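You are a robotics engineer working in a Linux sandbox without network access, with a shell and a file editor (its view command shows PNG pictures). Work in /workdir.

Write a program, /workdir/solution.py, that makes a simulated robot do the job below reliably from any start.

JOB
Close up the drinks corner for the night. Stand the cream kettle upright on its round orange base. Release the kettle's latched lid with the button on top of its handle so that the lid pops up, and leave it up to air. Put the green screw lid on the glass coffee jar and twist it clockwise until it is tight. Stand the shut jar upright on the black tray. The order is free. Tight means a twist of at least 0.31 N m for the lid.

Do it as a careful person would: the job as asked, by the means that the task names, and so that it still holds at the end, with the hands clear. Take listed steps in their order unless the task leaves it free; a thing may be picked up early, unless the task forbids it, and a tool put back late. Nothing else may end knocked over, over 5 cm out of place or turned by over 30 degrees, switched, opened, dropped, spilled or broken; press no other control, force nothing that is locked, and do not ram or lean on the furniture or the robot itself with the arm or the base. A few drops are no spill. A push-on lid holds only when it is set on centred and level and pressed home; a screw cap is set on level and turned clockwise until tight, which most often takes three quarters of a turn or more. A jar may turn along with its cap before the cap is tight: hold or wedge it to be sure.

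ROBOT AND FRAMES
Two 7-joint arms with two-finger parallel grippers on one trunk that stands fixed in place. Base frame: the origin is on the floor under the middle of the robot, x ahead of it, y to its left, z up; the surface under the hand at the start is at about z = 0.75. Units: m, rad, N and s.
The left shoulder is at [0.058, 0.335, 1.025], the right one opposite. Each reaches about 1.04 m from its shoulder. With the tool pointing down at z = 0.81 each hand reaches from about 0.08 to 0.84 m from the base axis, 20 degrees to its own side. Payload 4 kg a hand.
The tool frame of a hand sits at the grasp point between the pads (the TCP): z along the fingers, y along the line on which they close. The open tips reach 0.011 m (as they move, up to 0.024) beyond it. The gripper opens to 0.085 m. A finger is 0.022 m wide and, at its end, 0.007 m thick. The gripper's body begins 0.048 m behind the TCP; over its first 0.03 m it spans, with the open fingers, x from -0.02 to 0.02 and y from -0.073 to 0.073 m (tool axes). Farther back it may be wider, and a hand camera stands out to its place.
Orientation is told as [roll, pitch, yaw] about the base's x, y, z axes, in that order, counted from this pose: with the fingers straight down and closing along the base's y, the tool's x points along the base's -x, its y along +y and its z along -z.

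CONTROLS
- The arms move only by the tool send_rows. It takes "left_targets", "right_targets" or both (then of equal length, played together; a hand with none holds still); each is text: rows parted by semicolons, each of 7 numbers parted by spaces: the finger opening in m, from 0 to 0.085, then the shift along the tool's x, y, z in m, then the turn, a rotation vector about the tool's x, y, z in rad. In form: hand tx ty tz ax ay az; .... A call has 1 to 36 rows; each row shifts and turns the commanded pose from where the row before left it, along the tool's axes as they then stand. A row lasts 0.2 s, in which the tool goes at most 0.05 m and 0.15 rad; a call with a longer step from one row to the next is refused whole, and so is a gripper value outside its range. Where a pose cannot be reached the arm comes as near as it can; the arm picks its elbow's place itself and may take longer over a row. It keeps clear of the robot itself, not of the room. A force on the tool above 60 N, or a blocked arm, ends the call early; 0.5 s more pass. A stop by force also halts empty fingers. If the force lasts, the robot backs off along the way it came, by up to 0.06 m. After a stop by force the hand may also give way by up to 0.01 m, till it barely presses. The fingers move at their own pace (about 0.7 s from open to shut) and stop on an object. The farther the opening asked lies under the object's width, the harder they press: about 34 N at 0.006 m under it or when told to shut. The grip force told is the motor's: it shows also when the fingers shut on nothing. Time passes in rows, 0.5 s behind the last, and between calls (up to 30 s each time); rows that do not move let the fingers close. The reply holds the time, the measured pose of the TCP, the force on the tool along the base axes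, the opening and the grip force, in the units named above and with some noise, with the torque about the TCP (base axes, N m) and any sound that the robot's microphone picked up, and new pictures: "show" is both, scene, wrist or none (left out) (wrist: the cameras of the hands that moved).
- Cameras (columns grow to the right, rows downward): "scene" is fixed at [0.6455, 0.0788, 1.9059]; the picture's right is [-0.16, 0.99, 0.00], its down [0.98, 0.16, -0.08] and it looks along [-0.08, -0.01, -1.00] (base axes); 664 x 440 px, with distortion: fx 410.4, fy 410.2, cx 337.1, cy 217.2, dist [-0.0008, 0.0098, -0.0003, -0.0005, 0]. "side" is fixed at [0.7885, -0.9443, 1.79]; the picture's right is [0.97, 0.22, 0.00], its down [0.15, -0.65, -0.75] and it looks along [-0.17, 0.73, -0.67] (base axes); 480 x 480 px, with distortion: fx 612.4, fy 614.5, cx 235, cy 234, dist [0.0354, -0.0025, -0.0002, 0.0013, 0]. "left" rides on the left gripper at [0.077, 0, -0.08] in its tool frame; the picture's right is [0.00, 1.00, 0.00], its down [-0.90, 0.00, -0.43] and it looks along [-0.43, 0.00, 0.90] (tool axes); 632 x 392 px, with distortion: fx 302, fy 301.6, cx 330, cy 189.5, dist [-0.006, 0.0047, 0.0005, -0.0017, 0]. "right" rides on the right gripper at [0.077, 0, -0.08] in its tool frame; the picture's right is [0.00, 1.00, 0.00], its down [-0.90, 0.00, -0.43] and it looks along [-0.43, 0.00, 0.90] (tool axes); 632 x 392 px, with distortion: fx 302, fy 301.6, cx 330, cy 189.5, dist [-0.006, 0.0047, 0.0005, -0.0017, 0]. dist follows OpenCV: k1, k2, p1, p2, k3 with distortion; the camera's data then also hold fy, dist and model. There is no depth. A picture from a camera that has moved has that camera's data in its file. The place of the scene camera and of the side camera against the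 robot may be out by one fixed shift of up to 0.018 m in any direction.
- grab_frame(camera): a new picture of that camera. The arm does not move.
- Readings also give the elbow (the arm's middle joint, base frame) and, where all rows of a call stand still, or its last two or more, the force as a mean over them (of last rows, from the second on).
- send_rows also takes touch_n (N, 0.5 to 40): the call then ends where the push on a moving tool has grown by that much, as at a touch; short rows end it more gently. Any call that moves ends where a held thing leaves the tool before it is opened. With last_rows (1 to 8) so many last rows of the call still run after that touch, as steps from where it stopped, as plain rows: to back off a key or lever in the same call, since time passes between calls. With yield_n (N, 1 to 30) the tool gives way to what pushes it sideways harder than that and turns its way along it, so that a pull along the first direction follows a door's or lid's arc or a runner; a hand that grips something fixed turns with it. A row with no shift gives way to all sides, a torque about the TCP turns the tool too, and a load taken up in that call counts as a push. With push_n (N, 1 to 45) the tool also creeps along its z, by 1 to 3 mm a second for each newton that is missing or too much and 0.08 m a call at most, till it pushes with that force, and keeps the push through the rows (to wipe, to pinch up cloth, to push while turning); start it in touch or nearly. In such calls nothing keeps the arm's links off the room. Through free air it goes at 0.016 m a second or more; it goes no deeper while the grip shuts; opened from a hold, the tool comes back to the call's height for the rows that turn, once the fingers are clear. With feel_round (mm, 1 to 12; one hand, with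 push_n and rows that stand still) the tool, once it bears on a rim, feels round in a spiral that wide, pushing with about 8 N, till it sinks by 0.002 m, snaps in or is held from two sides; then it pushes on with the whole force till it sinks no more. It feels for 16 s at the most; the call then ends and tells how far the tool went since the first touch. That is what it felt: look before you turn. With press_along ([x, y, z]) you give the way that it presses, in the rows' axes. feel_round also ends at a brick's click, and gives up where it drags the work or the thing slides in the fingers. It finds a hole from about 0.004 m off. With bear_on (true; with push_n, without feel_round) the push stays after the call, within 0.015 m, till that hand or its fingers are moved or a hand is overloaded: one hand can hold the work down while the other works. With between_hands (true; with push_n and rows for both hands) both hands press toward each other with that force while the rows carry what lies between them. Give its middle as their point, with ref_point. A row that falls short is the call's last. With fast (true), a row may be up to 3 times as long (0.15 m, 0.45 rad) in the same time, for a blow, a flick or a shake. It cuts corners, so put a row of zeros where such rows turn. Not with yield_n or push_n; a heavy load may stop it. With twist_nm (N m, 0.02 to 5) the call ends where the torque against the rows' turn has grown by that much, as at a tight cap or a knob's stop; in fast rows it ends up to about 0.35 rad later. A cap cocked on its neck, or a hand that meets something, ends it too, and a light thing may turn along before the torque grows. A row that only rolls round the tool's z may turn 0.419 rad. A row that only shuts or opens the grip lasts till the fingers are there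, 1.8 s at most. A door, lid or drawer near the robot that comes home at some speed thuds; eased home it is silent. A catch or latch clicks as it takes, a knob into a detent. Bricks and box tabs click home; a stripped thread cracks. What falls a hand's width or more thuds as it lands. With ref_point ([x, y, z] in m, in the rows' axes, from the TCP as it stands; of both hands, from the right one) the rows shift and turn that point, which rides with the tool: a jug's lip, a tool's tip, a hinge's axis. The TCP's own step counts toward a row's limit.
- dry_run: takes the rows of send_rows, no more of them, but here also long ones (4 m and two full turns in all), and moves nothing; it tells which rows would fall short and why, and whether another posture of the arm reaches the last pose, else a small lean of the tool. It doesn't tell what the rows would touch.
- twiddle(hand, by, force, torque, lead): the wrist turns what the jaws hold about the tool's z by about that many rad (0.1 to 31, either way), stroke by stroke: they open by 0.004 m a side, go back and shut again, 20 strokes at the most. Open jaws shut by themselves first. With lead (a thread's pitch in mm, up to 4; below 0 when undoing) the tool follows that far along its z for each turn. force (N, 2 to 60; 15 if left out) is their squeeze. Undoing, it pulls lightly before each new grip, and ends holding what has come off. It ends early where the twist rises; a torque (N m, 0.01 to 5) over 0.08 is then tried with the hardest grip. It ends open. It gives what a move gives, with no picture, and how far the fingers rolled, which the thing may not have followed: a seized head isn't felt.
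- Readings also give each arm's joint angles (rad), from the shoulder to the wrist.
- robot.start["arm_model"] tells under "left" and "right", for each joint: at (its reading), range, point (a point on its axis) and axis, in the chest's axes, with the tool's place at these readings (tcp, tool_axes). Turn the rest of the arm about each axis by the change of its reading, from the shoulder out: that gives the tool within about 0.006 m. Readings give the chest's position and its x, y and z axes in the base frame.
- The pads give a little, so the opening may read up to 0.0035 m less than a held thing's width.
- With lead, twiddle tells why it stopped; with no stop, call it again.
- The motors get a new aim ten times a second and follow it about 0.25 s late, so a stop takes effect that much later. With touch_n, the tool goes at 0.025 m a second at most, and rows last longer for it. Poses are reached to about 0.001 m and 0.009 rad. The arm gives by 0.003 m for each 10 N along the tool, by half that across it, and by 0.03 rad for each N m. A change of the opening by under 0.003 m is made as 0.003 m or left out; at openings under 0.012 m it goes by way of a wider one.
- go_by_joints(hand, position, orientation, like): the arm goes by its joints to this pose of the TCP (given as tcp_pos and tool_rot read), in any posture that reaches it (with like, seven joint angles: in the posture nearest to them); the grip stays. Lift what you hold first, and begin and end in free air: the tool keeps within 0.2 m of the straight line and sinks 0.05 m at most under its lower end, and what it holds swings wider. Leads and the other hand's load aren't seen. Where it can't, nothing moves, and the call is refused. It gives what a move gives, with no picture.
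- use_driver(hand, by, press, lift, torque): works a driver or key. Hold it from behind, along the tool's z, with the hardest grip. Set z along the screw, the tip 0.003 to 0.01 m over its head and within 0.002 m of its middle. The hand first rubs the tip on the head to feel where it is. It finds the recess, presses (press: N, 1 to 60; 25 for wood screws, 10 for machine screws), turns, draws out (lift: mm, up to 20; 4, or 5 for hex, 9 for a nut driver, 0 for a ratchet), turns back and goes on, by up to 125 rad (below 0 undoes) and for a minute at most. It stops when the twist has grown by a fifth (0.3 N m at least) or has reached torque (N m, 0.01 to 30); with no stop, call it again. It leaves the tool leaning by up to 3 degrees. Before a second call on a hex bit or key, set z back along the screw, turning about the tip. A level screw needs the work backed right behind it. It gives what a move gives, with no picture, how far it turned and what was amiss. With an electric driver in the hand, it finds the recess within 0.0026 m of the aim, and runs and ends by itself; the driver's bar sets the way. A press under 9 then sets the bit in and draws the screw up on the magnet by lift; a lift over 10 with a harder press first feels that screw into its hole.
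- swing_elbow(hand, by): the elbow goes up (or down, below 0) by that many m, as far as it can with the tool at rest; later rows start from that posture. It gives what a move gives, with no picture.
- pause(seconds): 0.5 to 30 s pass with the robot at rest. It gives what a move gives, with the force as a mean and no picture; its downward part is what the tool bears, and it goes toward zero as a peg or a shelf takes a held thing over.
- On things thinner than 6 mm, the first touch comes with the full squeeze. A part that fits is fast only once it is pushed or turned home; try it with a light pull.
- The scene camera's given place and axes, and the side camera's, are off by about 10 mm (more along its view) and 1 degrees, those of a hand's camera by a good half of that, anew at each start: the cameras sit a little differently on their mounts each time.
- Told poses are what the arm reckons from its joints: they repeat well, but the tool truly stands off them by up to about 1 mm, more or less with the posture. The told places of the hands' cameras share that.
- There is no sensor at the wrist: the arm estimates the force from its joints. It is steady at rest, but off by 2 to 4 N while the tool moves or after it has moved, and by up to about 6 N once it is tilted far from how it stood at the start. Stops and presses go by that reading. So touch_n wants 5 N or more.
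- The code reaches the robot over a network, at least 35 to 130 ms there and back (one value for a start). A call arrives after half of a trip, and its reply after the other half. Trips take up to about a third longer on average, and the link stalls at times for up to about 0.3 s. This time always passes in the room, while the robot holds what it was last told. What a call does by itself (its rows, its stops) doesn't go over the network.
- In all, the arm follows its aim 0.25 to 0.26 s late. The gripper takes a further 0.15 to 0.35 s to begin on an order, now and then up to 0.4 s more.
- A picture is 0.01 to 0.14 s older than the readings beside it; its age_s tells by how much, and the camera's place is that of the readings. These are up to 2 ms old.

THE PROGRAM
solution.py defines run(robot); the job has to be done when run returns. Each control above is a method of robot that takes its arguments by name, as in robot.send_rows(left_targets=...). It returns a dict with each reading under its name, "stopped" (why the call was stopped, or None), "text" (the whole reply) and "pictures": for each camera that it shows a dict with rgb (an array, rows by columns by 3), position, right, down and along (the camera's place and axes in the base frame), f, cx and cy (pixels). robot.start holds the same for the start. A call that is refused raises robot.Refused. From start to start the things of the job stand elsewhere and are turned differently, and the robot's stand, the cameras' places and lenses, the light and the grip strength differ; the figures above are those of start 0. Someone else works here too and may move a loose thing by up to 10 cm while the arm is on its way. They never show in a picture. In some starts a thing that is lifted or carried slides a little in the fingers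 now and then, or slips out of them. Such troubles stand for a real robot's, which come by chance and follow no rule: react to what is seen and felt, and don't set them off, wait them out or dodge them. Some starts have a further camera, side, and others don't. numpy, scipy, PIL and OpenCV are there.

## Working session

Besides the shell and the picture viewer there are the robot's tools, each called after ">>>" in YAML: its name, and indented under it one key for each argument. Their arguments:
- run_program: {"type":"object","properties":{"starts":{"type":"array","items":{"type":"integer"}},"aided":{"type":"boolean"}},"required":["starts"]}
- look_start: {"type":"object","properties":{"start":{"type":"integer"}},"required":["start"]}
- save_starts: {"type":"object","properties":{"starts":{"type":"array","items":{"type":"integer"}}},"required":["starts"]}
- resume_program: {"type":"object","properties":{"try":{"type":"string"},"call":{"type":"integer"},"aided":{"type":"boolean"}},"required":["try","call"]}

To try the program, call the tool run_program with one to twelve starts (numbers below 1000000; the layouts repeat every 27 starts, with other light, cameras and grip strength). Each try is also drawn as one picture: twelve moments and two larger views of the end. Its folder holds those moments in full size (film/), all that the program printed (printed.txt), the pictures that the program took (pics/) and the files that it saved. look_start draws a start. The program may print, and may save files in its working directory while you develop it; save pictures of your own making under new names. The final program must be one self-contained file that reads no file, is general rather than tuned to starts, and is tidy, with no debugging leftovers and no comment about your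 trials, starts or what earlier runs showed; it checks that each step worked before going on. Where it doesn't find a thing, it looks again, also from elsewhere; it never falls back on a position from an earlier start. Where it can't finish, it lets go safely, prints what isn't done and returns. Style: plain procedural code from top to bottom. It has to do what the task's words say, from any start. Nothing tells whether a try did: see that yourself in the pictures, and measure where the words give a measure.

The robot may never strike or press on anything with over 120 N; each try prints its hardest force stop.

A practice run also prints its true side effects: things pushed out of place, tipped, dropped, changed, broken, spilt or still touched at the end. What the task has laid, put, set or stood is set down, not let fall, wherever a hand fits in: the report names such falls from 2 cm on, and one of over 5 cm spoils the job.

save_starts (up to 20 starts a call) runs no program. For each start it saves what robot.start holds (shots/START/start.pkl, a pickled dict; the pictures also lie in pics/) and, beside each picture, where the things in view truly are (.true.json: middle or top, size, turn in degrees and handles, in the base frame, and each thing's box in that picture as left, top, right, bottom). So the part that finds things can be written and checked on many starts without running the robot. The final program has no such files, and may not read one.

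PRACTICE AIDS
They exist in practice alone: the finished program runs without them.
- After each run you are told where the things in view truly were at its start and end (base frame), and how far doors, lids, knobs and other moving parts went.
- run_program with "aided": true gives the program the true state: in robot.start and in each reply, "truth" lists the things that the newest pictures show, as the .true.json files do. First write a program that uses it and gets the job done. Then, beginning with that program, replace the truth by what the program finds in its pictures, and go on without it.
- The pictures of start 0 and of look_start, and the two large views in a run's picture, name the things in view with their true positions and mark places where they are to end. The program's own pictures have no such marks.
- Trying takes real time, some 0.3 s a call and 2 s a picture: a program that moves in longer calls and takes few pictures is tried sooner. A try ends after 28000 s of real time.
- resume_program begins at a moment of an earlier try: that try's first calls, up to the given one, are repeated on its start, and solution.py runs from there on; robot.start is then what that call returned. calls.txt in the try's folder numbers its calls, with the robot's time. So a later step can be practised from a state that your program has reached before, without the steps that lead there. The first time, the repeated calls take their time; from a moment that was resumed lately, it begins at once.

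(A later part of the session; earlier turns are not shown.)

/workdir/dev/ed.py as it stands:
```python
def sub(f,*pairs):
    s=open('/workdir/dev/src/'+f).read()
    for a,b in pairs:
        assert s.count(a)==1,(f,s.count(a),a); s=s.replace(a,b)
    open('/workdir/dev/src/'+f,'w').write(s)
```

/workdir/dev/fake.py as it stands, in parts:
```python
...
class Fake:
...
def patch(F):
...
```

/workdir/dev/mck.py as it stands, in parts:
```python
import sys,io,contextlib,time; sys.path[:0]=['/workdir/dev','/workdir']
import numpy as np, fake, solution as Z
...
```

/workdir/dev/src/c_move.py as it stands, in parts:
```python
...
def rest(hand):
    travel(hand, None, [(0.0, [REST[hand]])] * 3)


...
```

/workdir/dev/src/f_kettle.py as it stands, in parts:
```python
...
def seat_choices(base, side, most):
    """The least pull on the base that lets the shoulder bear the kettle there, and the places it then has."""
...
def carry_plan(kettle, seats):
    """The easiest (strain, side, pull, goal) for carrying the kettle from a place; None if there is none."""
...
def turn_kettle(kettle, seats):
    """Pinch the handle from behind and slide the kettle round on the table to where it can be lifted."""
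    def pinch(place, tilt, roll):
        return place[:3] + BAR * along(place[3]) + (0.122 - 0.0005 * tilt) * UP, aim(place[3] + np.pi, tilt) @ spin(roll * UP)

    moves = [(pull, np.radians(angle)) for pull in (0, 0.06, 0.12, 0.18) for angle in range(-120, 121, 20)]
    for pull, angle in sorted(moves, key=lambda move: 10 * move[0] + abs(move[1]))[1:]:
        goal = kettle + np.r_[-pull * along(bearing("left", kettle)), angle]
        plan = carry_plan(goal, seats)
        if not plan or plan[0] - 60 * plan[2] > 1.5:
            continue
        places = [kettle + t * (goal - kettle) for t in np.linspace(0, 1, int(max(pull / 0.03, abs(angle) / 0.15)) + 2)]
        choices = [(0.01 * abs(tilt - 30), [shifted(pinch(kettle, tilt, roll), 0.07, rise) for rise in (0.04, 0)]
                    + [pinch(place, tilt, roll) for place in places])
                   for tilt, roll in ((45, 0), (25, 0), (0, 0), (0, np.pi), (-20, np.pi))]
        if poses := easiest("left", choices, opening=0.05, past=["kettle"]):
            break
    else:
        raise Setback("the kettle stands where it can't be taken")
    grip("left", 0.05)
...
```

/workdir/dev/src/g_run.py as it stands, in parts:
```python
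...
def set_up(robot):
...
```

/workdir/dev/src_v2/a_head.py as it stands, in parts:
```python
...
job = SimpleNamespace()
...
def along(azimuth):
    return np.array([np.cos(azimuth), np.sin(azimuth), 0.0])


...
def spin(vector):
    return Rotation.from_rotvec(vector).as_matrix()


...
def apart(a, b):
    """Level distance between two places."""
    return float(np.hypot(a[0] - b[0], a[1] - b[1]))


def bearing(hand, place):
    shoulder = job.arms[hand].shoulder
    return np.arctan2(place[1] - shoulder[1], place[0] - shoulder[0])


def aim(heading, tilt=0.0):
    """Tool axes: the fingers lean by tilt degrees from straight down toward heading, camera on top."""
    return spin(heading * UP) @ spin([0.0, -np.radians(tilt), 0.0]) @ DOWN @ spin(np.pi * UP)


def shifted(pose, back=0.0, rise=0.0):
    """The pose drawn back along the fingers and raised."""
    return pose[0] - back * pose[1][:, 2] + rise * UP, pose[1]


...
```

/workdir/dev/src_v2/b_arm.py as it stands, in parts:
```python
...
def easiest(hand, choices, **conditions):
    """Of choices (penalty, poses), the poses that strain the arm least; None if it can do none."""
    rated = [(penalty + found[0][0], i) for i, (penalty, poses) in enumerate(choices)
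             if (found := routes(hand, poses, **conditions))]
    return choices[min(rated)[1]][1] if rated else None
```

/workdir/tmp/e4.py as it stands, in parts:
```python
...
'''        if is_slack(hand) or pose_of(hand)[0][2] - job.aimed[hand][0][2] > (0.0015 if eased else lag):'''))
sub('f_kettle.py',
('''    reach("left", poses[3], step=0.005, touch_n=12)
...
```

```bash
cd /workdir; cat > tmp/t5.py <<'E'
import sys,io,contextlib,time; sys.path[:0]=['/workdir/dev','/workdir']
import numpy as np, fake, solution as Z
for n,k,b in ((24,[.557,.14,162],[.942,.226]),(26,[.59,.13,111],None),(16,[.6,.21,122],None),(24,[.57,.2,-95],None),(12,[.8,.12,-59],None),(24,[.59,.08,-40],None),(0,[.79,.08,-44],None)):
    lay=fake.LAY[n]; F=fake.Fake(n,lay); fake.patch(F); Z.set_up(F); Z.rest('right')
    for m in Z.VIEWS: v=lay[m]; Z.job.places[m]=np.r_[v[:2],0.75,v[2] if len(v)>2 else 0]
    Z.job.places['jar']=Z.job.places['tray'].copy(); kettle=Z.job.places['kettle']=np.r_[k[:2],0.75,np.radians(k[2])]; base=Z.job.places['base']
    home=base.copy()
    if b: base[:2]=b
    Z.job.arms['left'].room=max(Z.job.arms['left'].room,base[1]+0.074)
    seats={s:Z.seat_choices(base,s,0.04-Z.apart(base,home)) for s in (1,-1)}
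    print(n,k,{s:(v[0],len(v[1])) for s,v in seats.items()})
    for pull in (-0.12,-0.06,0,0.06,0.12):
        row=''
        for a in range(-180,181,20):
            goal=kettle+np.r_[-pull*Z.along(Z.bearing('left',kettle)),np.radians(a)]; plan=Z.carry_plan(goal,seats)
            def pinch(place,tilt,roll): return place[:3]+Z.BAR*Z.along(place[3])+(0.122-0.0005*tilt)*Z.UP,Z.aim(place[3]+np.pi,tilt)@Z.spin(roll*Z.UP)
            places=[kettle+t*(goal-kettle) for t in np.linspace(0,1,int(max(abs(pull)/0.03,abs(np.radians(a))/0.15))+2)]
            ch=[(0,[Z.shifted(pinch(kettle,t,r),0.07,rise) for rise in (0.04,0)]+[pinch(p,t,r) for p in places]) for t,r in ((45,0),(25,0),(0,0),(0,np.pi),(-20,np.pi))]
            ok=Z.easiest('left',ch,opening=0.05,past=['kettle'])
            row+=('.' if not plan else 'o' if plan[0]-60*plan[2]<=1.5 else 's')+('+' if ok else ' ')
        print('  %5.2f'%pull,row)
E
python tmp/t5.py
```

```text
24 [0.557, 0.14, 162] {1: (None, 0), -1: (np.float64(0.0), 4)}
  -0.12 .+.+.+.+o+o+.+.+o+o+.+.+.+.+.+.+.+.+.+
  -0.06 .+.+.+.+.+.+.+.+.+.+.+.+.+.+.+.+.+.+.+
   0.00 .+.+.+.+.+.+.+.+.+.+.+.+.+.+.+.+.+.+.+
   0.06 .+.+.+.+.+.+.+.+.+.+.+.+.+.+.+.+.+.+.+
   0.12 .+.+.+.+.+.+.+.+.+.+.+.+.+.+.+.+.+.+.+
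26 [0.59, 0.13, 111] {1: (np.float64(0.0), 4), -1: (np.float64(0.0), 5)}
  -0.12 o+.+.+.+.+.+o+o+o+.+o+o+.+.+o+o+o+o+o+
  -0.06 o+o+.+.+.+.+o+o+.+.+.+.+.+.+o+.+o+o+o+
   0.00 o+o+o+.+.+.+.+.+.+.+.+.+.+.+.+.+.+o+o+
   0.06 o+o+o+.+.+.+.+.+.+.+.+.+.+.+.+.+.+o+o+
   0.12 .+.+.+.+.+.+.+.+.+.+.+.+.+.+.+.+.+.+.+
16 [0.6, 0.21, 122] {1: (np.float64(0.0), 4), -1: (np.float64(0.0), 5)}
  -0.12 o+.+.+.+.+.+.+o+o+o+o+o+.+.+o+o+o+o+o+
  -0.06 o+o+.+.+.+.+.+.+.+.+o+o+.+.+o+.+o+o+o+
   0.00 o+o+o+.+.+.+.+.+.+.+.+.+.+.+.+.+.+o+o+
   0.06 .+.+.+.+.+.+.+.+.+.+.+.+.+.+.+.+.+.+.+
   0.12 .+.+.+.+.+.+.+.+.+.+.+.+.+.+.+.+.+.+.+
24 [0.57, 0.2, -95] {1: (None, 0), -1: (np.float64(0.03), 3)}
  -0.12 .+o+.+o+o+.+.+.+.+.+.+.+.+.+.+.+.+o+.+
  -0.06 .+.+.+.+.+.+.+.+.+.+.+.+.+.+.+.+.+.+.+
   0.00 .+.+.+.+.+.+.+.+.+.+.+.+.+.+.+.+.+.+.+
   0.06 .+.+.+.+.+.+.+.+.+.+.+.+.+.+.+.+.+.+.+
   0.12 .+.+.+.+.+.+.+.+.+.+.+.+.+.+.+.+.+.+.+
12 [0.8, 0.12, -59] {1: (np.float64(0.0), 4), -1: (np.float64(0.0), 5)}
  -0.12 . . . . . . . . . . . . . . . . . o . 
  -0.06 o o . . . o o o . . . . . . . . o o o 
   0.00 o o . . . o o o o . . . . . . o o o o 
   0.06 o o o . . o o o o o . . . . . o o o o 
   0.12 . o o . . o o o o o o . . . . o o o . 
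24 [0.59, 0.08, -40] {1: (None, 0), -1: (np.float64(0.03), 3)}
  -0.12 o . . . .+.+.+.+.+.+.+.+.+o+o+o+. o o 
  -0.06 o+o+.+.+.+.+.+.+.+.+.+.+.+.+.+.+.+.+o+
   0.00 .+.+.+.+.+.+.+.+.+.+.+.+.+.+.+.+.+.+.+
   0.06 .+.+.+.+.+.+.+.+.+.+.+.+.+.+.+.+.+.+.+
   0.12 .+.+.+.+.+.+.+.+.+.+.+.+.+.+.+.+.+.+.+
0 [0.79, 0.08, -44] {1: (np.float64(0.0), 2), -1: (np.float64(0.0), 5)}
  -0.12 . . . . . . . . . . . . . . . . o . . 
  -0.06 o . . . o o o o . . . . . . . o o o o 
   0.00 o . . o o o o o . . . . . . o o o o o 
   0.06 o o . . o o o o o . . . . . o o o o o 
   0.12 o o . . o o o o o o . . . . o o o . o 
```

```bash
cd /workdir; cat > tmp/e6.py <<'E'
import sys; sys.path.insert(0,'/workdir/dev')
from ed import sub
sub('f_kettle.py',('''    moves = [(pull, np.radians(angle)) for pull in (0, 0.06, 0.12, 0.18) for angle in range(-120, 121, 20)]
    for pull, angle in sorted(moves, key=lambda move: 10 * move[0] + abs(move[1]))[1:]:
        goal = kettle + np.r_[-pull * along(bearing("left", kettle)), angle]
''','''    moves = [(pull, np.radians(angle)) for pull in (0, 0.06, 0.12, 0.18, -0.06, -0.12) for angle in range(-180, 181, 20)]
    for pull, angle in sorted(moves, key=lambda move: max(10 * move[0], -25 * move[0]) + abs(move[1]))[1:]:
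        goal = kettle + np.r_[-pull * along(bearing("left", kettle) if pull > 0 else 0.0), angle]
'''),('int(max(pull / 0.03,','int(max(abs(pull) / 0.03,'))
E
python tmp/e6.py; dev/mk.sh; time OMP_NUM_THREADS=1 OPENBLAS_NUM_THREADS=1 python dev/mck.py 216; python dev/fake.py | sed 's/Done: .*//' | cut -c1-120; awk '$2>408 && $2<440' runs/045_start1104/calls.txt | cut -c1-80 | tr '\n' ';'
```

```text
51 24 [0.71 0.13] -84 ok turn_kettle !row left slide withdraw [ 0.33  1.2   0.26  0.27  2.96 -2.03  0.18] 3
73 19 [0.62 0.17] -106 ok turn_kettle !row left slide withdraw [ 0.62  1.26 -0.07  0.11  0.44  2.04 -2.15] 1
83 2 [0.82 0.18] 123 the base lies out of reach pull_base  1
93 12 [0.8  0.12] -59 the kettle stands where it can't be taken turn_kettle  17
108 0 [0.79 0.08] -44 the kettle stands where it can't be taken turn_kettle  19
125 17 [0.64 0.09] 75 ok turn_kettle !row left slide withdraw [ 0.05  1.36 -0.32  0.02 -0.09  1.97  2.  ] 1
137 2 [0.81 0.18] 144 the base lies out of reach pull_base  1
209 20 [0.94 0.2 ] 131 the kettle stands where it can't be taken turn_kettle  6
8 of 216 turns 91 max cpu 19
0 268s 131 calls cpu 3 sv 6 cal 7 pulled 0.000 
1 243s 120 calls cpu 3 sv 6 cal 7 pulled 0.000 
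2 248s 125 calls cpu 4 sv 6 cal 6 pull_base pulled 0.025 
3 296s 145 calls cpu 4 sv 6 cal 7 turn_kettle pulled 0.000 
4 294s 150 calls cpu 3 sv 6 cal 7 turn_kettle pulled 0.000 
5 316s 162 calls cpu 4 sv 6 cal 7 turn_kettle pulled 0.000 
6 266s 141 calls cpu 4 sv 6 cal 6 turn_kettle pulled 0.000 
7 264s 136 calls cpu 4 sv 6 cal 7 pulled 0.000 
8 271s 145 calls cpu 4 sv 6 cal 7 turn_kettle pulled 0.000 
9 265s 132 calls cpu 3 sv 6 cal 7 pulled 0.000 
10 241s 113 calls cpu 3 sv 6 cal 7 pulled 0.000 
11 314s 153 calls cpu 3 sv 6 cal 6 turn_kettle pulled 0.000 
12 232s 117 calls cpu 3 sv 6 cal 7 pulled 0.000 
13 282s 130 calls cpu 3 sv 6 cal 6 pulled 0.000 
14 222s 117 calls cpu 3 sv 6 cal 6 pulled 0.000 
15 250s 127 calls cpu 4 sv 6 cal 7 pulled 0.000 
16 253s 125 calls cpu 3 sv 6 cal 7 pulled 0.000 
17 324s 158 calls cpu 3 sv 6 cal 7 turn_kettle pulled 0.000 
18 280s 148 calls cpu 4 sv 6 cal 7 turn_kettle pulled 0.000 
19 240s 120 calls cpu 3 sv 6 cal 7 pulled 0.000 
20 281s 138 calls cpu 3 sv 6 cal 7 turn_kettle pulled 0.000 
21 273s 143 calls cpu 3 sv 6 cal 6 pulled 0.000 
22 250s 124 calls cpu 3 sv 6 cal 6 pulled 0.000 
23 262s 134 calls cpu 4 sv 6 cal 7 turn_kettle pulled 0.000 
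24 286s 154 calls cpu 4 sv 6 cal 7 turn_kettle pull_base pulled 0.035 
25 218s 111 calls cpu 2 sv 6 cal 7 pulled 0.000 
26 298s 146 calls cpu 3 sv 6 cal 7 turn_kettle pulled 0.000 
206 408.4 s send_rows;207 409.2 s send_rows;208 410.1 s send_rows;209 411.6 s send_rows;210 412.4 s send_rows;211 412.6 s grab_frame;212 417.1 s send_rows;213 417.9 s send_rows;214 419.7 s send_rows;215 421.2 s send_rows;216 423.5 s send_rows;217 425.4 s send_rows;218 426.3 s go_by_joints;219 431.2 s go_by_joints;220 436.1 s go_by_joints;221 436.2 s grab_frame;222 438.1 s go_by_joints;223 438.3 s grab_frame;
real	1m23.499s
user	2m43.720s
sys	0m1.390s
```

```bash
cd /workdir && ls dev dev/src && wc -l dev/src/* solution.py && cat dev/mk.sh
```

```text
dev:
cal2.py
e1.py
e10.py
e11.py
e12.py
e13.py
e14.py
e2.py
e3.py
e4.py
e5.py
e6.py
e7.py
e8.py
e9.py
ed.py
fake.py
fl.py
grav.py
grav2.py
grav3.py
grav4.py
kg.py
kh.py
kh2.py
kh3.py
kh4.py
kin.py
kin2.py
kt.py
kt2.py
kz.py
lay.py
lg.py
lib0.py
lib1.py
lu.py
mck.py
mk.sh
mkexp.py
pk.py
rr.py
sh.py
show.py
showlog.py
src
src_v1
src_v2
t1.py
t2.py
tops.py
vis.py
vt.py

dev/src:
a_head.py
b_arm.py
c_move.py
d1_match.py
d2_look.py
e_jar.py
f_kettle.py
g_run.py
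z_exp.py
z_log.py
z_truth.py
    98 dev/src/a_head.py
   149 dev/src/b_arm.py
   145 dev/src/c_move.py
   153 dev/src/d1_match.py
   184 dev/src/d2_look.py
   205 dev/src/e_jar.py
   299 dev/src/f_kettle.py
    78 dev/src/g_run.py
    21 dev/src/z_exp.py
    82 dev/src/z_log.py
    74 dev/src/z_truth.py
  1311 solution.py
  2799 total
#!/bin/bash
# usage: mk.sh [extra files in dev/src]
cd /workdir/dev/src; cat [a-g]*_*.py "$@" > /workdir/solution.py
```

```bash
cd /workdir && cat dev/src/a_head.py dev/src/b_arm.py
```

```text
"""Close up the drinks corner: screw the coffee jar shut and stand it on the tray,
then stand the kettle on its base and pop its lid.

A thing's place is [x, y, z of its foot, azimuth]; a pose of a hand is (position, axes).
"""
from contextlib import suppress
from types import SimpleNamespace

import cv2
import numpy as np
from scipy.ndimage import maximum_filter
from scipy.optimize import least_squares
from scipy.spatial.transform import Rotation

TABLE = 0.75
CLUTTER = 0.08                      # height of the small things that stand about

LID_RADIUS, LID_HEIGHT = 0.0265, 0.026
JAR_RADIUS, JAR_HEIGHT, SHUT_HEIGHT = 0.032, 0.108, 0.112
TRAY_HALF, TRAY_FLOOR, TRAY_RIM = np.array([0.161, 0.112]), 0.005, 0.021
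BASE_RADIUS, BASE_HEIGHT, PLUG_HEIGHT = 0.069, 0.016, 0.013
KETTLE_RADIUS, KETTLE_HEIGHT, KETTLE_WEIGHT = 0.062, 0.147, 14.0
BAR, BAR_THICK = 0.0955, 0.0143     # the handle's upright bar: from the kettle's axis, thickness
BUTTON, BUTTON_HEIGHT = 0.075, 0.150
WIDTHS = {"lid": (0.047, 0.058), "jar": (0.055, 0.072), "kettle": (0.028, 0.043)}     # of the fingers on it

TIGHT = 0.65                        # N m put on the lid, well over the 0.31 asked
SHOULDER_LIMIT = 34.3               # N m that the shoulder still lifts, as shoulder_torque reckons
OPEN, PAD_WIDTH = 0.085, 0.022
CAMERA = np.array([0.077, 0.0, -0.08])
FINGERS_ROW = 225                   # below this row the fingers show in a hand camera's picture
UP = np.array([0.0, 0.0, 1.0])
DOWN = np.diag([-1.0, 1.0, -1.0])
REST = {"left": np.array([0.3, 0.3, 0, 1.2, 0, 1.4, 0]), "right": np.array([-0.4, 0.3, 0, 1.4, 0, 1.3, 0])}
JOINT_COST = np.array([0.3, 0.3, 0.25, 0.3, 0.15, 0.2, 0.1])
OTHER = {"left": "right", "right": "left"}

job = SimpleNamespace()


class Setback(Exception):
    """A step did not work and has to be begun afresh."""


# ---------------------------------------------------------------- geometry

def unit(v):
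    return v / np.linalg.norm(v, axis=-1, keepdims=True)


def along(azimuth):
    return np.array([np.cos(azimuth), np.sin(azimuth), 0.0])


def wrap(angle):
    return (angle + np.pi) % (2 * np.pi) - np.pi


def spin(vector):
    return Rotation.from_rotvec(vector).as_matrix()


def turn_of(R):
    return Rotation.from_matrix(R).as_rotvec()


def apart(a, b):
    """Level distance between two places."""
    return float(np.hypot(a[0] - b[0], a[1] - b[1]))


def bearing(hand, place):
    shoulder = job.arms[hand].shoulder
    return np.arctan2(place[1] - shoulder[1], place[0] - shoulder[0])


def aim(heading, tilt=0.0):
    """Tool axes: the fingers lean by tilt degrees from straight down toward heading, camera on top."""
    return spin(heading * UP) @ spin([0.0, -np.radians(tilt), 0.0]) @ DOWN @ spin(np.pi * UP)


def shifted(pose, back=0.0, rise=0.0):
    """The pose drawn back along the fingers and raised."""
    return pose[0] - back * pose[1][:, 2] + rise * UP, pose[1]


def between(a, b, step, turn):
    """Poses in even steps from a (left out) to b."""
    twist = turn_of(a[1].T @ b[1])
    n = int(np.ceil(max(np.linalg.norm(b[0] - a[0]) / step, np.linalg.norm(twist) / turn, 1)))
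    return [(a[0] + (b[0] - a[0]) * i / n, a[1] @ spin(twist * i / n)) for i in range(1, n + 1)]


def through(*poses):
    """The poses with enough others between them to be followed joint by joint."""
    return [poses[0]] + [pose for a, b in zip(poses, poses[1:]) for pose in between(a, b, 0.05, 0.22)]


# ---------------------------------------------------------------- arm postures

def chain(arm, q):
    """TCP, tool axes, joint points and joint axes for each row of joint angles."""
    angle = (np.atleast_2d(q) - arm.at)[..., None, None]
    turns = np.eye(3) + np.sin(angle) * arm.cross + (1 - np.cos(angle)) * (arm.cross @ arm.cross)
    R, shift, points, axes = np.tile(np.eye(3), (len(turns), 1, 1)), 0.0, [], []
    for i in range(7):
        points.append(R @ arm.point[i] + shift)
        axes.append(R @ arm.axis[i])
        R = R @ turns[:, i]
        shift = points[i] - R @ arm.point[i]
    return R @ arm.tcp + shift, R @ arm.tool, np.stack(points, 1), np.stack(axes, 1)


def model_arm(start, hand):
    told, chest, origin = start["arm_model"][hand], np.array(start["chest axes"]).T, start["chest position"]
    axis = unit(np.array(told["axis"]) @ chest.T)
    arm = SimpleNamespace(at=np.array(told["at"]), range=np.array(told["range"]), axis=axis,
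                          cross=np.cross(np.eye(3), axis[:, None]), point=told["point"] @ chest.T + origin,
                          tcp=chest @ told["tcp"] + origin, tool=chest @ np.array(told["tool_axes"]).T)
    tcp, arm.upright, points, axes = (v[0] for v in chain(arm, np.zeros(7)))
    arm.sign, arm.side = np.sign(axes.sum(1)), np.sign(points[0, 1])
    arm.shoulder = np.r_[points[0, :2], points[1, 2]]
    arm.lengths = np.diff([*points[[1, 3, 5], 2], tcp[2]])
    arm.room = abs(arm.shoulder[1]) + (0.135 if hand == "left" else 0.37)
    return arm


def zyz_angles(M, flip):
    return np.stack([np.arctan2(flip * M[:, 1, 2], flip * M[:, 0, 2]), flip * np.arccos(M[:, 2, 2].clip(-1, 1)),
                     np.arctan2(flip * M[:, 2, 1], -flip * M[:, 2, 0])], 1)


def postures(arm, p, R, swivel, flip):
    """Joint angles for poses, with the elbow swung inward by swivel and the wrist bent either way."""
    upper, fore, hand = arm.lengths
    line = p - hand * R[:, :, 2] - arm.shoulder
    far = np.linalg.norm(line, axis=1, keepdims=True).clip(0.2, upper + fore - 0.002)
    line = unit(line)
    top = unit(UP - line * line[:, 2:])
    out = np.cos(swivel)[:, None] * top + arm.side * np.sin(swivel)[:, None] * np.cross(line, top)
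    foot = (upper ** 2 - fore ** 2 + far ** 2) / (2 * far)
    u = unit(foot * line + np.sqrt(upper ** 2 - foot ** 2) * out)
    v = unit(far * line - upper * u)
    w = unit(np.cross(u, v))
    q = arm.sign * np.column_stack([zyz_angles(np.stack([np.cross(w, u), w, u], 2), 1), np.arccos((u * v).sum(1)),
                                    zyz_angles(np.stack([np.cross(w, v), w, v], 1) @ R @ arm.upright.T, flip)])
    for _ in range(4):
        tcp, axes, points, joint_axes = chain(arm, q)
        J = np.concatenate([np.cross(joint_axes, tcp[:, None] - points), joint_axes], 2)
        miss = np.concatenate([p - tcp, 0.5 * np.cross(axes, R, axis=1).sum(2)], 1)
        q = q + (J @ np.linalg.solve(J.transpose(0, 2, 1) @ J + 1e-4 * np.eye(6), miss[..., None]))[..., 0]
    return wrap(q), np.abs(miss).max(1) < 0.001


def shoulder_torque(arm, q, load):
    """What the arm's own weight and the load ask of the joint that lifts the upper arm."""
    tcp, axes, points, joint_axes = chain(arm, q)
    shoulder, elbow, wrist = points[:, 1], points[:, 3], points[:, 5]
    moment = 48.8 * (elbow - shoulder) + 29.3 * (wrist - elbow) + 10.0 * (tcp - wrist)
    moment = moment + load.weight * (tcp + axes @ load.middle - shoulder)
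    return np.abs((joint_axes[:, 1] * np.cross(moment, UP)).sum(1))


def balls(arm, q, opening, load=None):
    """Centres and radii of balls that cover the arm (the first eight), the hand and its load."""
    tcp, axes, points, _ = chain(arm, q)
    shoulder, elbow, wrist = points[:, 1], points[:, 3], points[:, 5]
    links = [a + t * (b - a) for a, b, ts in ((shoulder, elbow, (0.33, 0.67, 1)), (elbow, wrist, (0.33, 0.67, 1)),
                                              (wrist, tcp, (0.27, 0.52))) for t in ts]
    finger = [(0.004 + 0.5 * opening, 0.008, 0.014), (0.024 + 0.38 * opening, -0.035, 0.018),
              (0.045 + 0.1 * opening, -0.068, 0.02)]
    hand = [(0, side * y, z, r) for y, z, r in finger for side in (1, -1)]
    hand += [(0, 0, -0.085, 0.035), (0.079, 0, -0.096, 0.027), (-0.04, 0, -0.1, 0.022)]
    hand = np.array(hand + ([(*load.middle, load.radius)] if load else []))
    centres = np.concatenate([np.stack(links, 1), tcp[:, None] + hand[:, :3] @ axes.transpose(0, 2, 1)], 1)
    return centres, np.r_[[0.052] * 6, 0.047, 0.042, hand[:, 3]]


def posts(past):
    """Upright cylinders (x, y, radius, top) round the robot's mast and the things seen, but for those past."""
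    found = [(-0.1, 0.0, 0.13, 2.0)]
    for name, place in job.places.items():
        if name == "kettle" and name not in past:
            top = place[2] + KETTLE_HEIGHT
            found += [(*place[:2], KETTLE_RADIUS + 0.004, top + job.lid_room * 0.1),
                      (*(place[:3] + 0.085 * along(place[3]))[:2], 0.02, top)]
        if name == "jar" and name not in past:
            found.append((*place[:2], JAR_RADIUS, place[2] + SHUT_HEIGHT))
    return found


def clearance(hand, q, opening, load=None, past=(), other=None, at_work=True):
    """The least gap to the wall, the table's things and the other arm; at work the hand may come low."""
    arm = job.arms[hand]
    centres, radii = balls(arm, q, opening, load)
    link = np.arange(len(radii)) < 6
    gap = np.minimum(arm.room - arm.side * centres[..., 1], centres[..., 0] + 0.12) - radii
    gap = np.minimum(gap, centres[..., 2] - radii - TABLE - np.where(link | (not at_work), CLUTTER - 0.02, -0.05))
    for x, y, radius, top in posts(past):
        aside = np.hypot(centres[..., 0] - x, centres[..., 1] - y) - radius
        gap = np.minimum(gap, np.hypot(aside.clip(0), (centres[..., 2] - top).clip(0)) - radii)
    others, their_radii = balls(job.arms[OTHER[hand]], joints(OTHER[hand]) if other is None else other,
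                                job.now[OTHER[hand] + "_grip_width"])
    for theirs in others:
        gaps = np.linalg.norm(centres[:, :, None] - theirs, axis=3) - radii[:, None] - their_radii - 0.01
        if "jar" in past:
            gaps[:, 7:, 7:] = np.inf
        gap = np.minimum(gap, gaps.min(2))
    return gap.min(1)


def routes(hand, poses, opening=OPEN, load=None, past=(), other=None):
    """Ways through the poses as (strain, a row of joint angles for each pose), the easiest first."""
    arm = job.arms[hand]
    swivel, flip = (g.ravel() for g in np.meshgrid(np.radians(np.arange(-60, 111, 7.5)), (1, -1)))
    p, R = (np.repeat(part, len(swivel), 0) for part in zip(*poses))
    q, reached = postures(arm, p, R, np.tile(swivel, len(poses)), np.tile(flip, len(poses)))
    slack = np.minimum(q - arm.range[:, 0], arm.range[:, 1] - q).min(1)
    gap = clearance(hand, q, opening, load, past, other)
    spare = SHOULDER_LIMIT - shoulder_torque(arm, q, load) if load else np.full(len(q), np.inf)
    strain = (4 * (0.5 - np.abs(q[:, 5])).clip(0) + 2 * (0.3 - np.abs(q[:, 1])).clip(0) + 2 * (0.5 - slack).clip(0)
              + 20 * (0.04 - gap).clip(0) + 0.4 * (2.5 - spare).clip(0) + 0.1 * np.tile(swivel, len(poses)) ** 2)
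    bent = (q[:, 3] > 0.35) & (np.abs(q[:, 5]) > (0.35 if load and load.weight > 5 else 0.2))
    usable = reached & bent & (slack > 0.1) & (gap > 0) & (spare > 0)
    q, strain = q.reshape(len(poses), -1, 7), np.where(usable, strain, np.inf).reshape(len(poses), -1)
    total, onward = strain[-1], []
    for i in range(len(poses) - 2, -1, -1):
        step = np.abs(q[i][:, None] - q[i + 1]).max(2)
        ahead = np.where(step < 0.7, 3 * step ** 2, np.inf) + total
        onward.insert(0, ahead.argmin(1))
        total = strain[i] + ahead.min(1)
    found = []
    for first in np.argsort(total)[:np.isfinite(total).sum()]:
        picks = [first]
        for choice in onward:
            picks.append(choice[picks[-1]])
        found.append((total[first] / len(poses), q[np.arange(len(poses)), picks]))
    return found


def easiest(hand, choices, **conditions):
    """Of choices (penalty, poses), the poses that strain the arm least; None if it can do none."""
    rated = [(penalty + found[0][0], i) for i, (penalty, poses) in enumerate(choices)
             if (found := routes(hand, poses, **conditions))]
    return choices[min(rated)[1]][1] if rated else None
```

```bash
cd /workdir && cat dev/src/c_move.py dev/src/d1_match.py
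```

```text
# ---------------------------------------------------------------- moving

def pose_of(hand):
    turn = Rotation.from_euler("xyz", job.now[hand + "_tool_rot"]).as_matrix()
    return np.array(job.now[hand + "_tcp_pos"]), turn @ DOWN


def joints(hand):
    return np.array(job.now[hand + "_joint angles"])


def send(hand, rows, **guards):
    text = "; ".join(" ".join(f"{v:.5f}" for v in (job.opening[hand], *row)) for row in rows)
    job.now = job.robot.send_rows(**{hand + "_targets": text}, **guards)
    return bool(job.now["stopped"])


def slide(hand, goal, step=0.02, turn=0.1, **guards):
    """Move the tool straight to a pose; tell whether something stopped it."""
    poses = [job.aimed[hand]] + between(job.aimed[hand], goal, step, turn)
    rows = [(*(a[1].T @ (b[0] - a[0])), *turn_of(a[1].T @ b[1])) for a, b in zip(poses, poses[1:])]
    stopped = any(send(hand, rows[i:i + 36], **guards) for i in range(0, len(rows), 36))
    job.aimed[hand] = pose_of(hand) if stopped or "push_n" in guards else goal
    return stopped


def reach(hand, goal, **how):
    """Slide to a pose where nothing should be in the way."""
    if slide(hand, goal, **how):
        raise Setback(f"the {hand} hand met something on its way")


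def grip(hand, opening):
    """Set the fingers, wait till they rest and return their width."""
    job.opening[hand], width = opening, np.inf
    for rows in (6, 1, 1, 1):
        send(hand, np.zeros((rows, 6)))
        before, width = width, job.now[hand + "_grip_width"]
        if abs(width - before) < 0.0007 or abs(width - opening) < 0.001:
            break
    return width


def by_joints(hand, q, pose=None, split=True):
    """Go to a posture; where that is refused, in short stages, or in a straight line if it is near."""
    if pose is None:
        pose = tuple(v[0] for v in chain(job.arms[hand], q)[:2])
    if job.holds[hand]:
        job.holds[hand].trail.append((joints(hand), job.aimed[hand]))
    angles = Rotation.from_matrix(pose[1] @ DOWN).as_euler("xyz")
    try:
        job.now = job.robot.go_by_joints(hand=hand, position=pose[0].tolist(), orientation=angles.tolist(), like=q.tolist())
    except job.robot.Refused:
        far = np.abs(q - joints(hand)).max()
        if far < 0.7:
            return reach(hand, pose)
        if not split:
            raise
        for stage in np.linspace(joints(hand), q, int(far / 0.35) + 2)[1:-1]:
            by_joints(hand, stage, split=False)
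        return by_joints(hand, q, pose, split=False)
    arrived = not job.now["stopped"] and np.linalg.norm(pose_of(hand)[0] - pose[0]) < 0.008
    job.aimed[hand] = pose if arrived else pose_of(hand)
    if not arrived:
        raise Setback(f"the {hand} arm did not get where it was sent")


def nearest_first(hand, found):
    return [way for _, way in sorted(found, key=lambda f: f[0] + np.linalg.norm(JOINT_COST * (f[1][0] - joints(hand))))]


def free_path(hand, goal):
    """Postures that lead to a goal through free air: straight, or else by way of one posture to the side."""
    arm, here, opening = job.arms[hand], joints(hand), job.opening[hand]
    least = min(0.01, clearance(hand, np.array([here, goal]), opening, at_work=False).min() - 0.003)
    scatter = job.random.normal(size=(400, 7)) * np.linspace(0, 0.8, 400)[:, None]
    for vias in np.split(((here + goal) / 2 + scatter).clip(arm.range[:, 0] + 0.15, arm.range[:, 1] - 0.15), 20):
        fine = np.concatenate([np.linspace(here, vias, 20), np.linspace(vias, goal, 20)])
        free = clearance(hand, fine.reshape(-1, 7), opening, at_work=False).reshape(40, -1).min(0) > least
        for via in vias[free & (vias[:, 3] > 0.4) & (vias[:, 1] > 0.1)]:
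            stops = [here, goal] if np.allclose(via, (here + goal) / 2) else [here, via, goal]
            return [q for a, b in zip(stops, stops[1:])
                    for q in np.linspace(a, b, int(np.abs(JOINT_COST * (b - a)).max() / 0.25) + 2)[1:]]
    return None


def travel(hand, pose, found):
    """Go through free air to the pose at which the routes found begin; return the route that was taken up."""
    for way in nearest_first(hand, found)[:6]:
        if path := free_path(hand, way[0]):
            with suppress(job.robot.Refused):
                for q in path[:-1]:
                    by_joints(hand, q)
                by_joints(hand, way[0], pose)
                return way
    raise Setback(f"the {hand} arm finds no free way")


def approach(hand, poses, **conditions):
    """Go to the first of the poses, in a posture from which the arm can go on through the rest; return that route."""
    return travel(hand, poses[0], routes(hand, poses, **conditions))


def go_on(hand, way, poses):
    for q, pose in zip(way, poses):
        by_joints(hand, q, pose)


def rest(hand):
    travel(hand, None, [(0.0, [REST[hand]])] * 3)


def carry(hand, poses, then, **conditions):
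    """Take a held thing from the first of the poses, where it is, through the others."""
    poses = poses[:1] * 3 + poses
    ways = [way for _, way in routes(hand, poses + then, **conditions) if np.abs(way[0] - joints(hand)).max() < 0.3]
    if not ways:
        raise Setback(f"the {hand} arm can't go on from its posture")
    for q, pose in zip(ways[0], poses):
        if pose is not poses[0] or np.abs(q - joints(hand)).max() > 0.2:
            by_joints(hand, q, trimmed(hand, pose))


def is_slack(hand):
    """Whether the fingers neither press on anything nor bear the kettle."""
    return job.now[hand + "_grasp_force"] < 5 and job.now[hand + "_wrist_force"][2] > -KETTLE_WEIGHT / 2


def lower(hand, most, lag=0.004):
    """Lower the hand in short steps till it stays behind its aim, or less so but is eased of its load's leverage."""
    free = np.array(job.now[hand + "_moment"])
    for _ in range(int(most / 0.003)):
        slide(hand, shifted(job.aimed[hand], rise=-0.003))
        eased = np.linalg.norm((job.now[hand + "_moment"] - free)[:2]) > 0.45
        if is_slack(hand) or pose_of(hand)[0][2] - job.aimed[hand][0][2] > (0.0015 if eased else lag):
            return


def withdraw(hand, back=0.07):
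    """Draw the empty hand back along its fingers and up into free air."""
    clear = shifted(job.aimed[hand], back)
    slide(hand, clear, step=0.015)
    slide(hand, shifted(clear, rise=max(0.0, TABLE + 0.2 - clear[0][2])))


# ---------------------------------------------------------------- finding things in pictures

# What marks an edge: weights on the logarithms of red, green and blue, which grow toward the inside,
# and the power of the slope's direction that counts: 2 where it may as well be the other way round.
GREEN, ORANGE, BROWN = (-12, 12, 0, 1), (25, -25, 0, 1), (20, -32, 0, 1)
DARK, LIGHT, ANY = (-5, -5, -5, 1), (5, 5, 5, 1), (20, 10, 40, 2)


def circles(profile, mark, count=36):
    """The outline of a round body, from radii and heights of its profile in mm: the one seen outermost counts."""
    normals = np.array([along(a) for a in np.arange(count) * 2 * np.pi / count])
    return np.array([radius * normals + height * UP for radius, height in profile]) / 1000, normals, mark


def edges(corners, heights, mark, count):
    """The outline along corners (x, y) in mm that go anticlockwise round a thing."""
    sides = [(np.r_[a, 0.0], np.r_[b, 0.0]) for a, b in zip(corners, corners[1:])]
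    points = np.vstack([np.linspace(a, b, 2 * count + 1)[1::2] for a, b in sides])
    normals = np.repeat([unit(np.cross(b - a, UP)) for a, b in sides], count, 0)
    return np.array([points + height * UP for height in heights]) / 1000, normals, mark


SHAPES = {
    "lid": [circles([(25.75, 1), (25.75, 24)], GREEN)],
    "jar": [circles([(31, 4), (31, 62)], DARK), circles([(21, 70)], ANY), circles([(22.5, 107)], LIGHT)],
    "jar aslant": [circles([(29, 3), (31, 55)], DARK), circles([(27, 38), (30, 55), (21, 70)], BROWN),
                   circles([(23, 107)], ANY)],
    "shut jar": [circles([(26, 87), (26, 110)], GREEN)],
    "tray": [edges([(161, 112), (-161, 112), (-161, -112), (161, -112), (161, 112)], (0, 20), DARK, 10)],
    "base": [circles([(69, 2), (69, 14)], ORANGE, 48), circles([(19, 16), (19, 25)], DARK, 16)],
    "button": [edges([(68, -6.5), (80, -6.5), (80, 6.5), (68, 6.5)], [height], mark, 8) for height, mark in ((149.5, LIGHT), (146.5, DARK))],
    "rim": [circles([(52.3, 144)], ANY, 48), circles([(45, 145)], ANY, 48)]}
SHAPES["kettle"] = SHAPES["rim"] + [
    edges([(56, -12), (95, -10)], [144], ANY, 12), edges([(95, 10), (56, 12)], [144], ANY, 12),
    edges([(-52, 15), (-71, 9), (-71, -9), (-52, -15)], [144], ANY, 6),
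    edges([(66.5, -6), (66.5, 6)], [148], ANY, 4), edges([(-28, -7), (28, -7)], [148], ANY, 8)]
ROUGH = {"jar": "jar aslant", "kettle": "rim"}      # what to go by in a wide search


def view_of(shot, mount=np.zeros(6)):
    """A camera's picture without distortion, and where it was taken from, given the error of its mount."""
    focal, centre = np.array([shot["f"], shot.get("fy", shot["f"])]), np.array([shot["cx"], shot["cy"]])
    matrix = np.array([[focal[0], 0, centre[0]], [0, focal[1], centre[1]], [0, 0, 1]])
    rgb = cv2.undistort(np.float32(shot["rgb"]), matrix, np.array(shot.get("dist", np.zeros(5)), float))
    axes = np.array([shot["right"], shot["down"], shot["along"]])
    return SimpleNamespace(colours=np.log(cv2.GaussianBlur(rgb, (0, 0), 0.8) + 8), focal=focal, centre=centre, slopes={},
                           position=shot["position"] + mount[:3] @ axes, axes=spin(mount[3:]) @ axes)


def pixels(view, points):
    local = (points - view.position) @ view.axes.T
    return np.float32(local[..., :2] / local[..., 2:].clip(0.01) * view.focal + view.centre)


def sample(picture, spots):
    return cv2.remap(picture, spots, None, cv2.INTER_LINEAR, borderValue=(np.nan,) * 3)


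def slopes(picture, mark):
    """For each pixel, the direction of the edge's mark as a vector that is the nearer to 1 long the clearer the edge."""
    level = picture @ np.float32(mark[:3])
    slope = (cv2.Sobel(level, -1, 1, 0) + 1j * cv2.Sobel(level, -1, 0, 1)) / 8
    slope = (slope / np.sqrt(1 + np.abs(slope) ** 2)) ** mark[3]
    return np.dstack([slope.real, slope.imag])


def agreement(shape, views, places, step):
    """For each place, up to 1: how well the shape's outlines lie along edges in the views, give or take a step."""
    if len(places) > 4000:
        return np.concatenate([agreement(shape, views, half, step) for half in np.array_split(places, 2)])
    total, seen, turns = 0.0, 0.0, spin(-places[:, 3:] * UP)
    for view in views:
        pixel = np.median(np.linalg.norm(places[:, :3] + 0.07 * UP - view.position, axis=1)) / view.focal[0]
        blur = round(max(0.7, 0.4 * step / pixel), 1)
        for layers, normals, mark in shape:
            if (mark, blur) not in view.slopes:
                view.slopes[mark, blur] = cv2.GaussianBlur(slopes(view.colours, mark), (0, 0), blur)
            points, normals = places[:, None, None, :3] + layers @ turns[:, None], normals @ turns
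            rays = points - view.position
            outermost = ((rays * normals[:, None]).sum(3) / np.abs(rays[..., 2]).clip(0.001)).argmax(1)
            points = np.take_along_axis(points, outermost[:, None, :, None], 1)[:, 0]
            spots = pixels(view, points)
            inward = (pixels(view, points + 0.001 * np.cross(UP, normals)) - spots) @ [-1j, 1]
            found = sample(view.slopes[mark, blur], spots) @ [1, 1j]
            fits = (found * np.exp(-1j * mark[3] * np.angle(inward))).real
            total, seen = total + np.nansum(fits, 1), seen + np.isfinite(fits).sum(1)
    return total / np.maximum(seen, 0.8 * sum(len(part[1]) for part in shape))


def grid(middle, span, step):
    """Places round a middle, as far as the span in x, y, z and azimuth."""
    steps = [size * np.arange(-int(half / size), int(half / size) + 1) for half, size in zip(span, step * np.array([1, 1, 1, 10]))]
    return middle + np.stack(np.meshgrid(*steps), -1)


def fit(name, views, guess, span, step=0.004, tries=3):
    """The place near a guess where a shape agrees best with the views, and that agreement."""
    places = grid(guess, span, step).reshape(-1, 4)
    scores = agreement(SHAPES[name], views, places, step)
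    found = []
    for _ in range(tries):
        place, fine = places[scores.argmax()], step
        scores[np.abs((places - place) / [1, 1, 1, 10]).max(1) < 2.5 * step] = -1
        while fine > 0.0003:
            fine /= 2
            near = grid(place, np.sign(span) * 2.1 * fine * np.array([1, 1, 1, 10]), fine).reshape(-1, 4)
            rated = agreement(SHAPES[name], views, near, fine)
            place = near[rated.argmax()]
        found.append((place, rated.max()))
    return max(found, key=lambda candidate: candidate[1])


def search(name, views, guess, span, depth=0.0):
    """Fit a thing that stands within a span of a guess and seems up to a depth higher or lower, turned any way."""
    if name == "tray":
        return fit(name, views, guess, [span, span, 0, np.pi / 2], 0.012)
    rough, _ = fit(ROUGH.get(name, name), views, guess, [span, span, 0, 0])
    return fit(name, views, rough, [0.005 + depth / 4, 0.005 + depth / 4, depth, np.pi * (name == "kettle")])


def candidates(name, views):
    """Places all over the table where a thing may stand, the likeliest first."""
    step = 0.012 if name == "tray" else 0.005
    places = grid(np.r_[0.65, 0.05, TABLE, 0], [0.42, 0.5, 0, np.pi / 2 * (name == "tray")], step)
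    total, count = np.zeros(places.shape[:-1]), 1
    for view in views:
        spots = pixels(view, places[..., :3] + 0.05 * UP)
        in_sight = ((spots > 20) & (spots < [view.colours.shape[1] - 20, FINGERS_ROW])).all(-1)
        scores = np.zeros(in_sight.shape)
        if in_sight.any():
            scores[in_sight] = agreement(SHAPES[ROUGH.get(name, name)], [view], places[in_sight], step)
        total, count = total + maximum_filter(scores, (3, 3, 1, 1)), count + in_sight
    scores, places, found = (total / count).ravel(), places.reshape(-1, 4), []
    for _ in range(4):
        found.append(places[scores.argmax()])
        scores[np.linalg.norm((places - found[-1])[:, :2], axis=1) < 0.05] = -1
    return found


def mount_error(views, lids):
    """How the camera sits on its mount, from where it saw the one lid from several sides; and the misfit in pixels."""
    spots = np.array([pixels(view, lid[:3] + 0.02 * UP) for view, lid in zip(views, lids)])

    def misses(unknown):
        local = np.array([view.axes @ (np.r_[unknown[6:], TABLE + 0.02] - view.position) for view in views])
        local = (local - unknown[:3]) @ spin(unknown[3:6]).T
        return np.r_[np.ravel(local[:, :2] / local[:, 2:] * views[0].focal + views[0].centre - spots) / 0.5,
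                     unknown[:6] / [0.004, 0.004, 0.0015, 0.007, 0.007, 0.007]]

    best = least_squares(misses, np.r_[np.zeros(6), lids[0][:2]], x_scale=0.001)
    return best.x[:6], 0.5 * np.abs(best.fun[:-6]).max()
```

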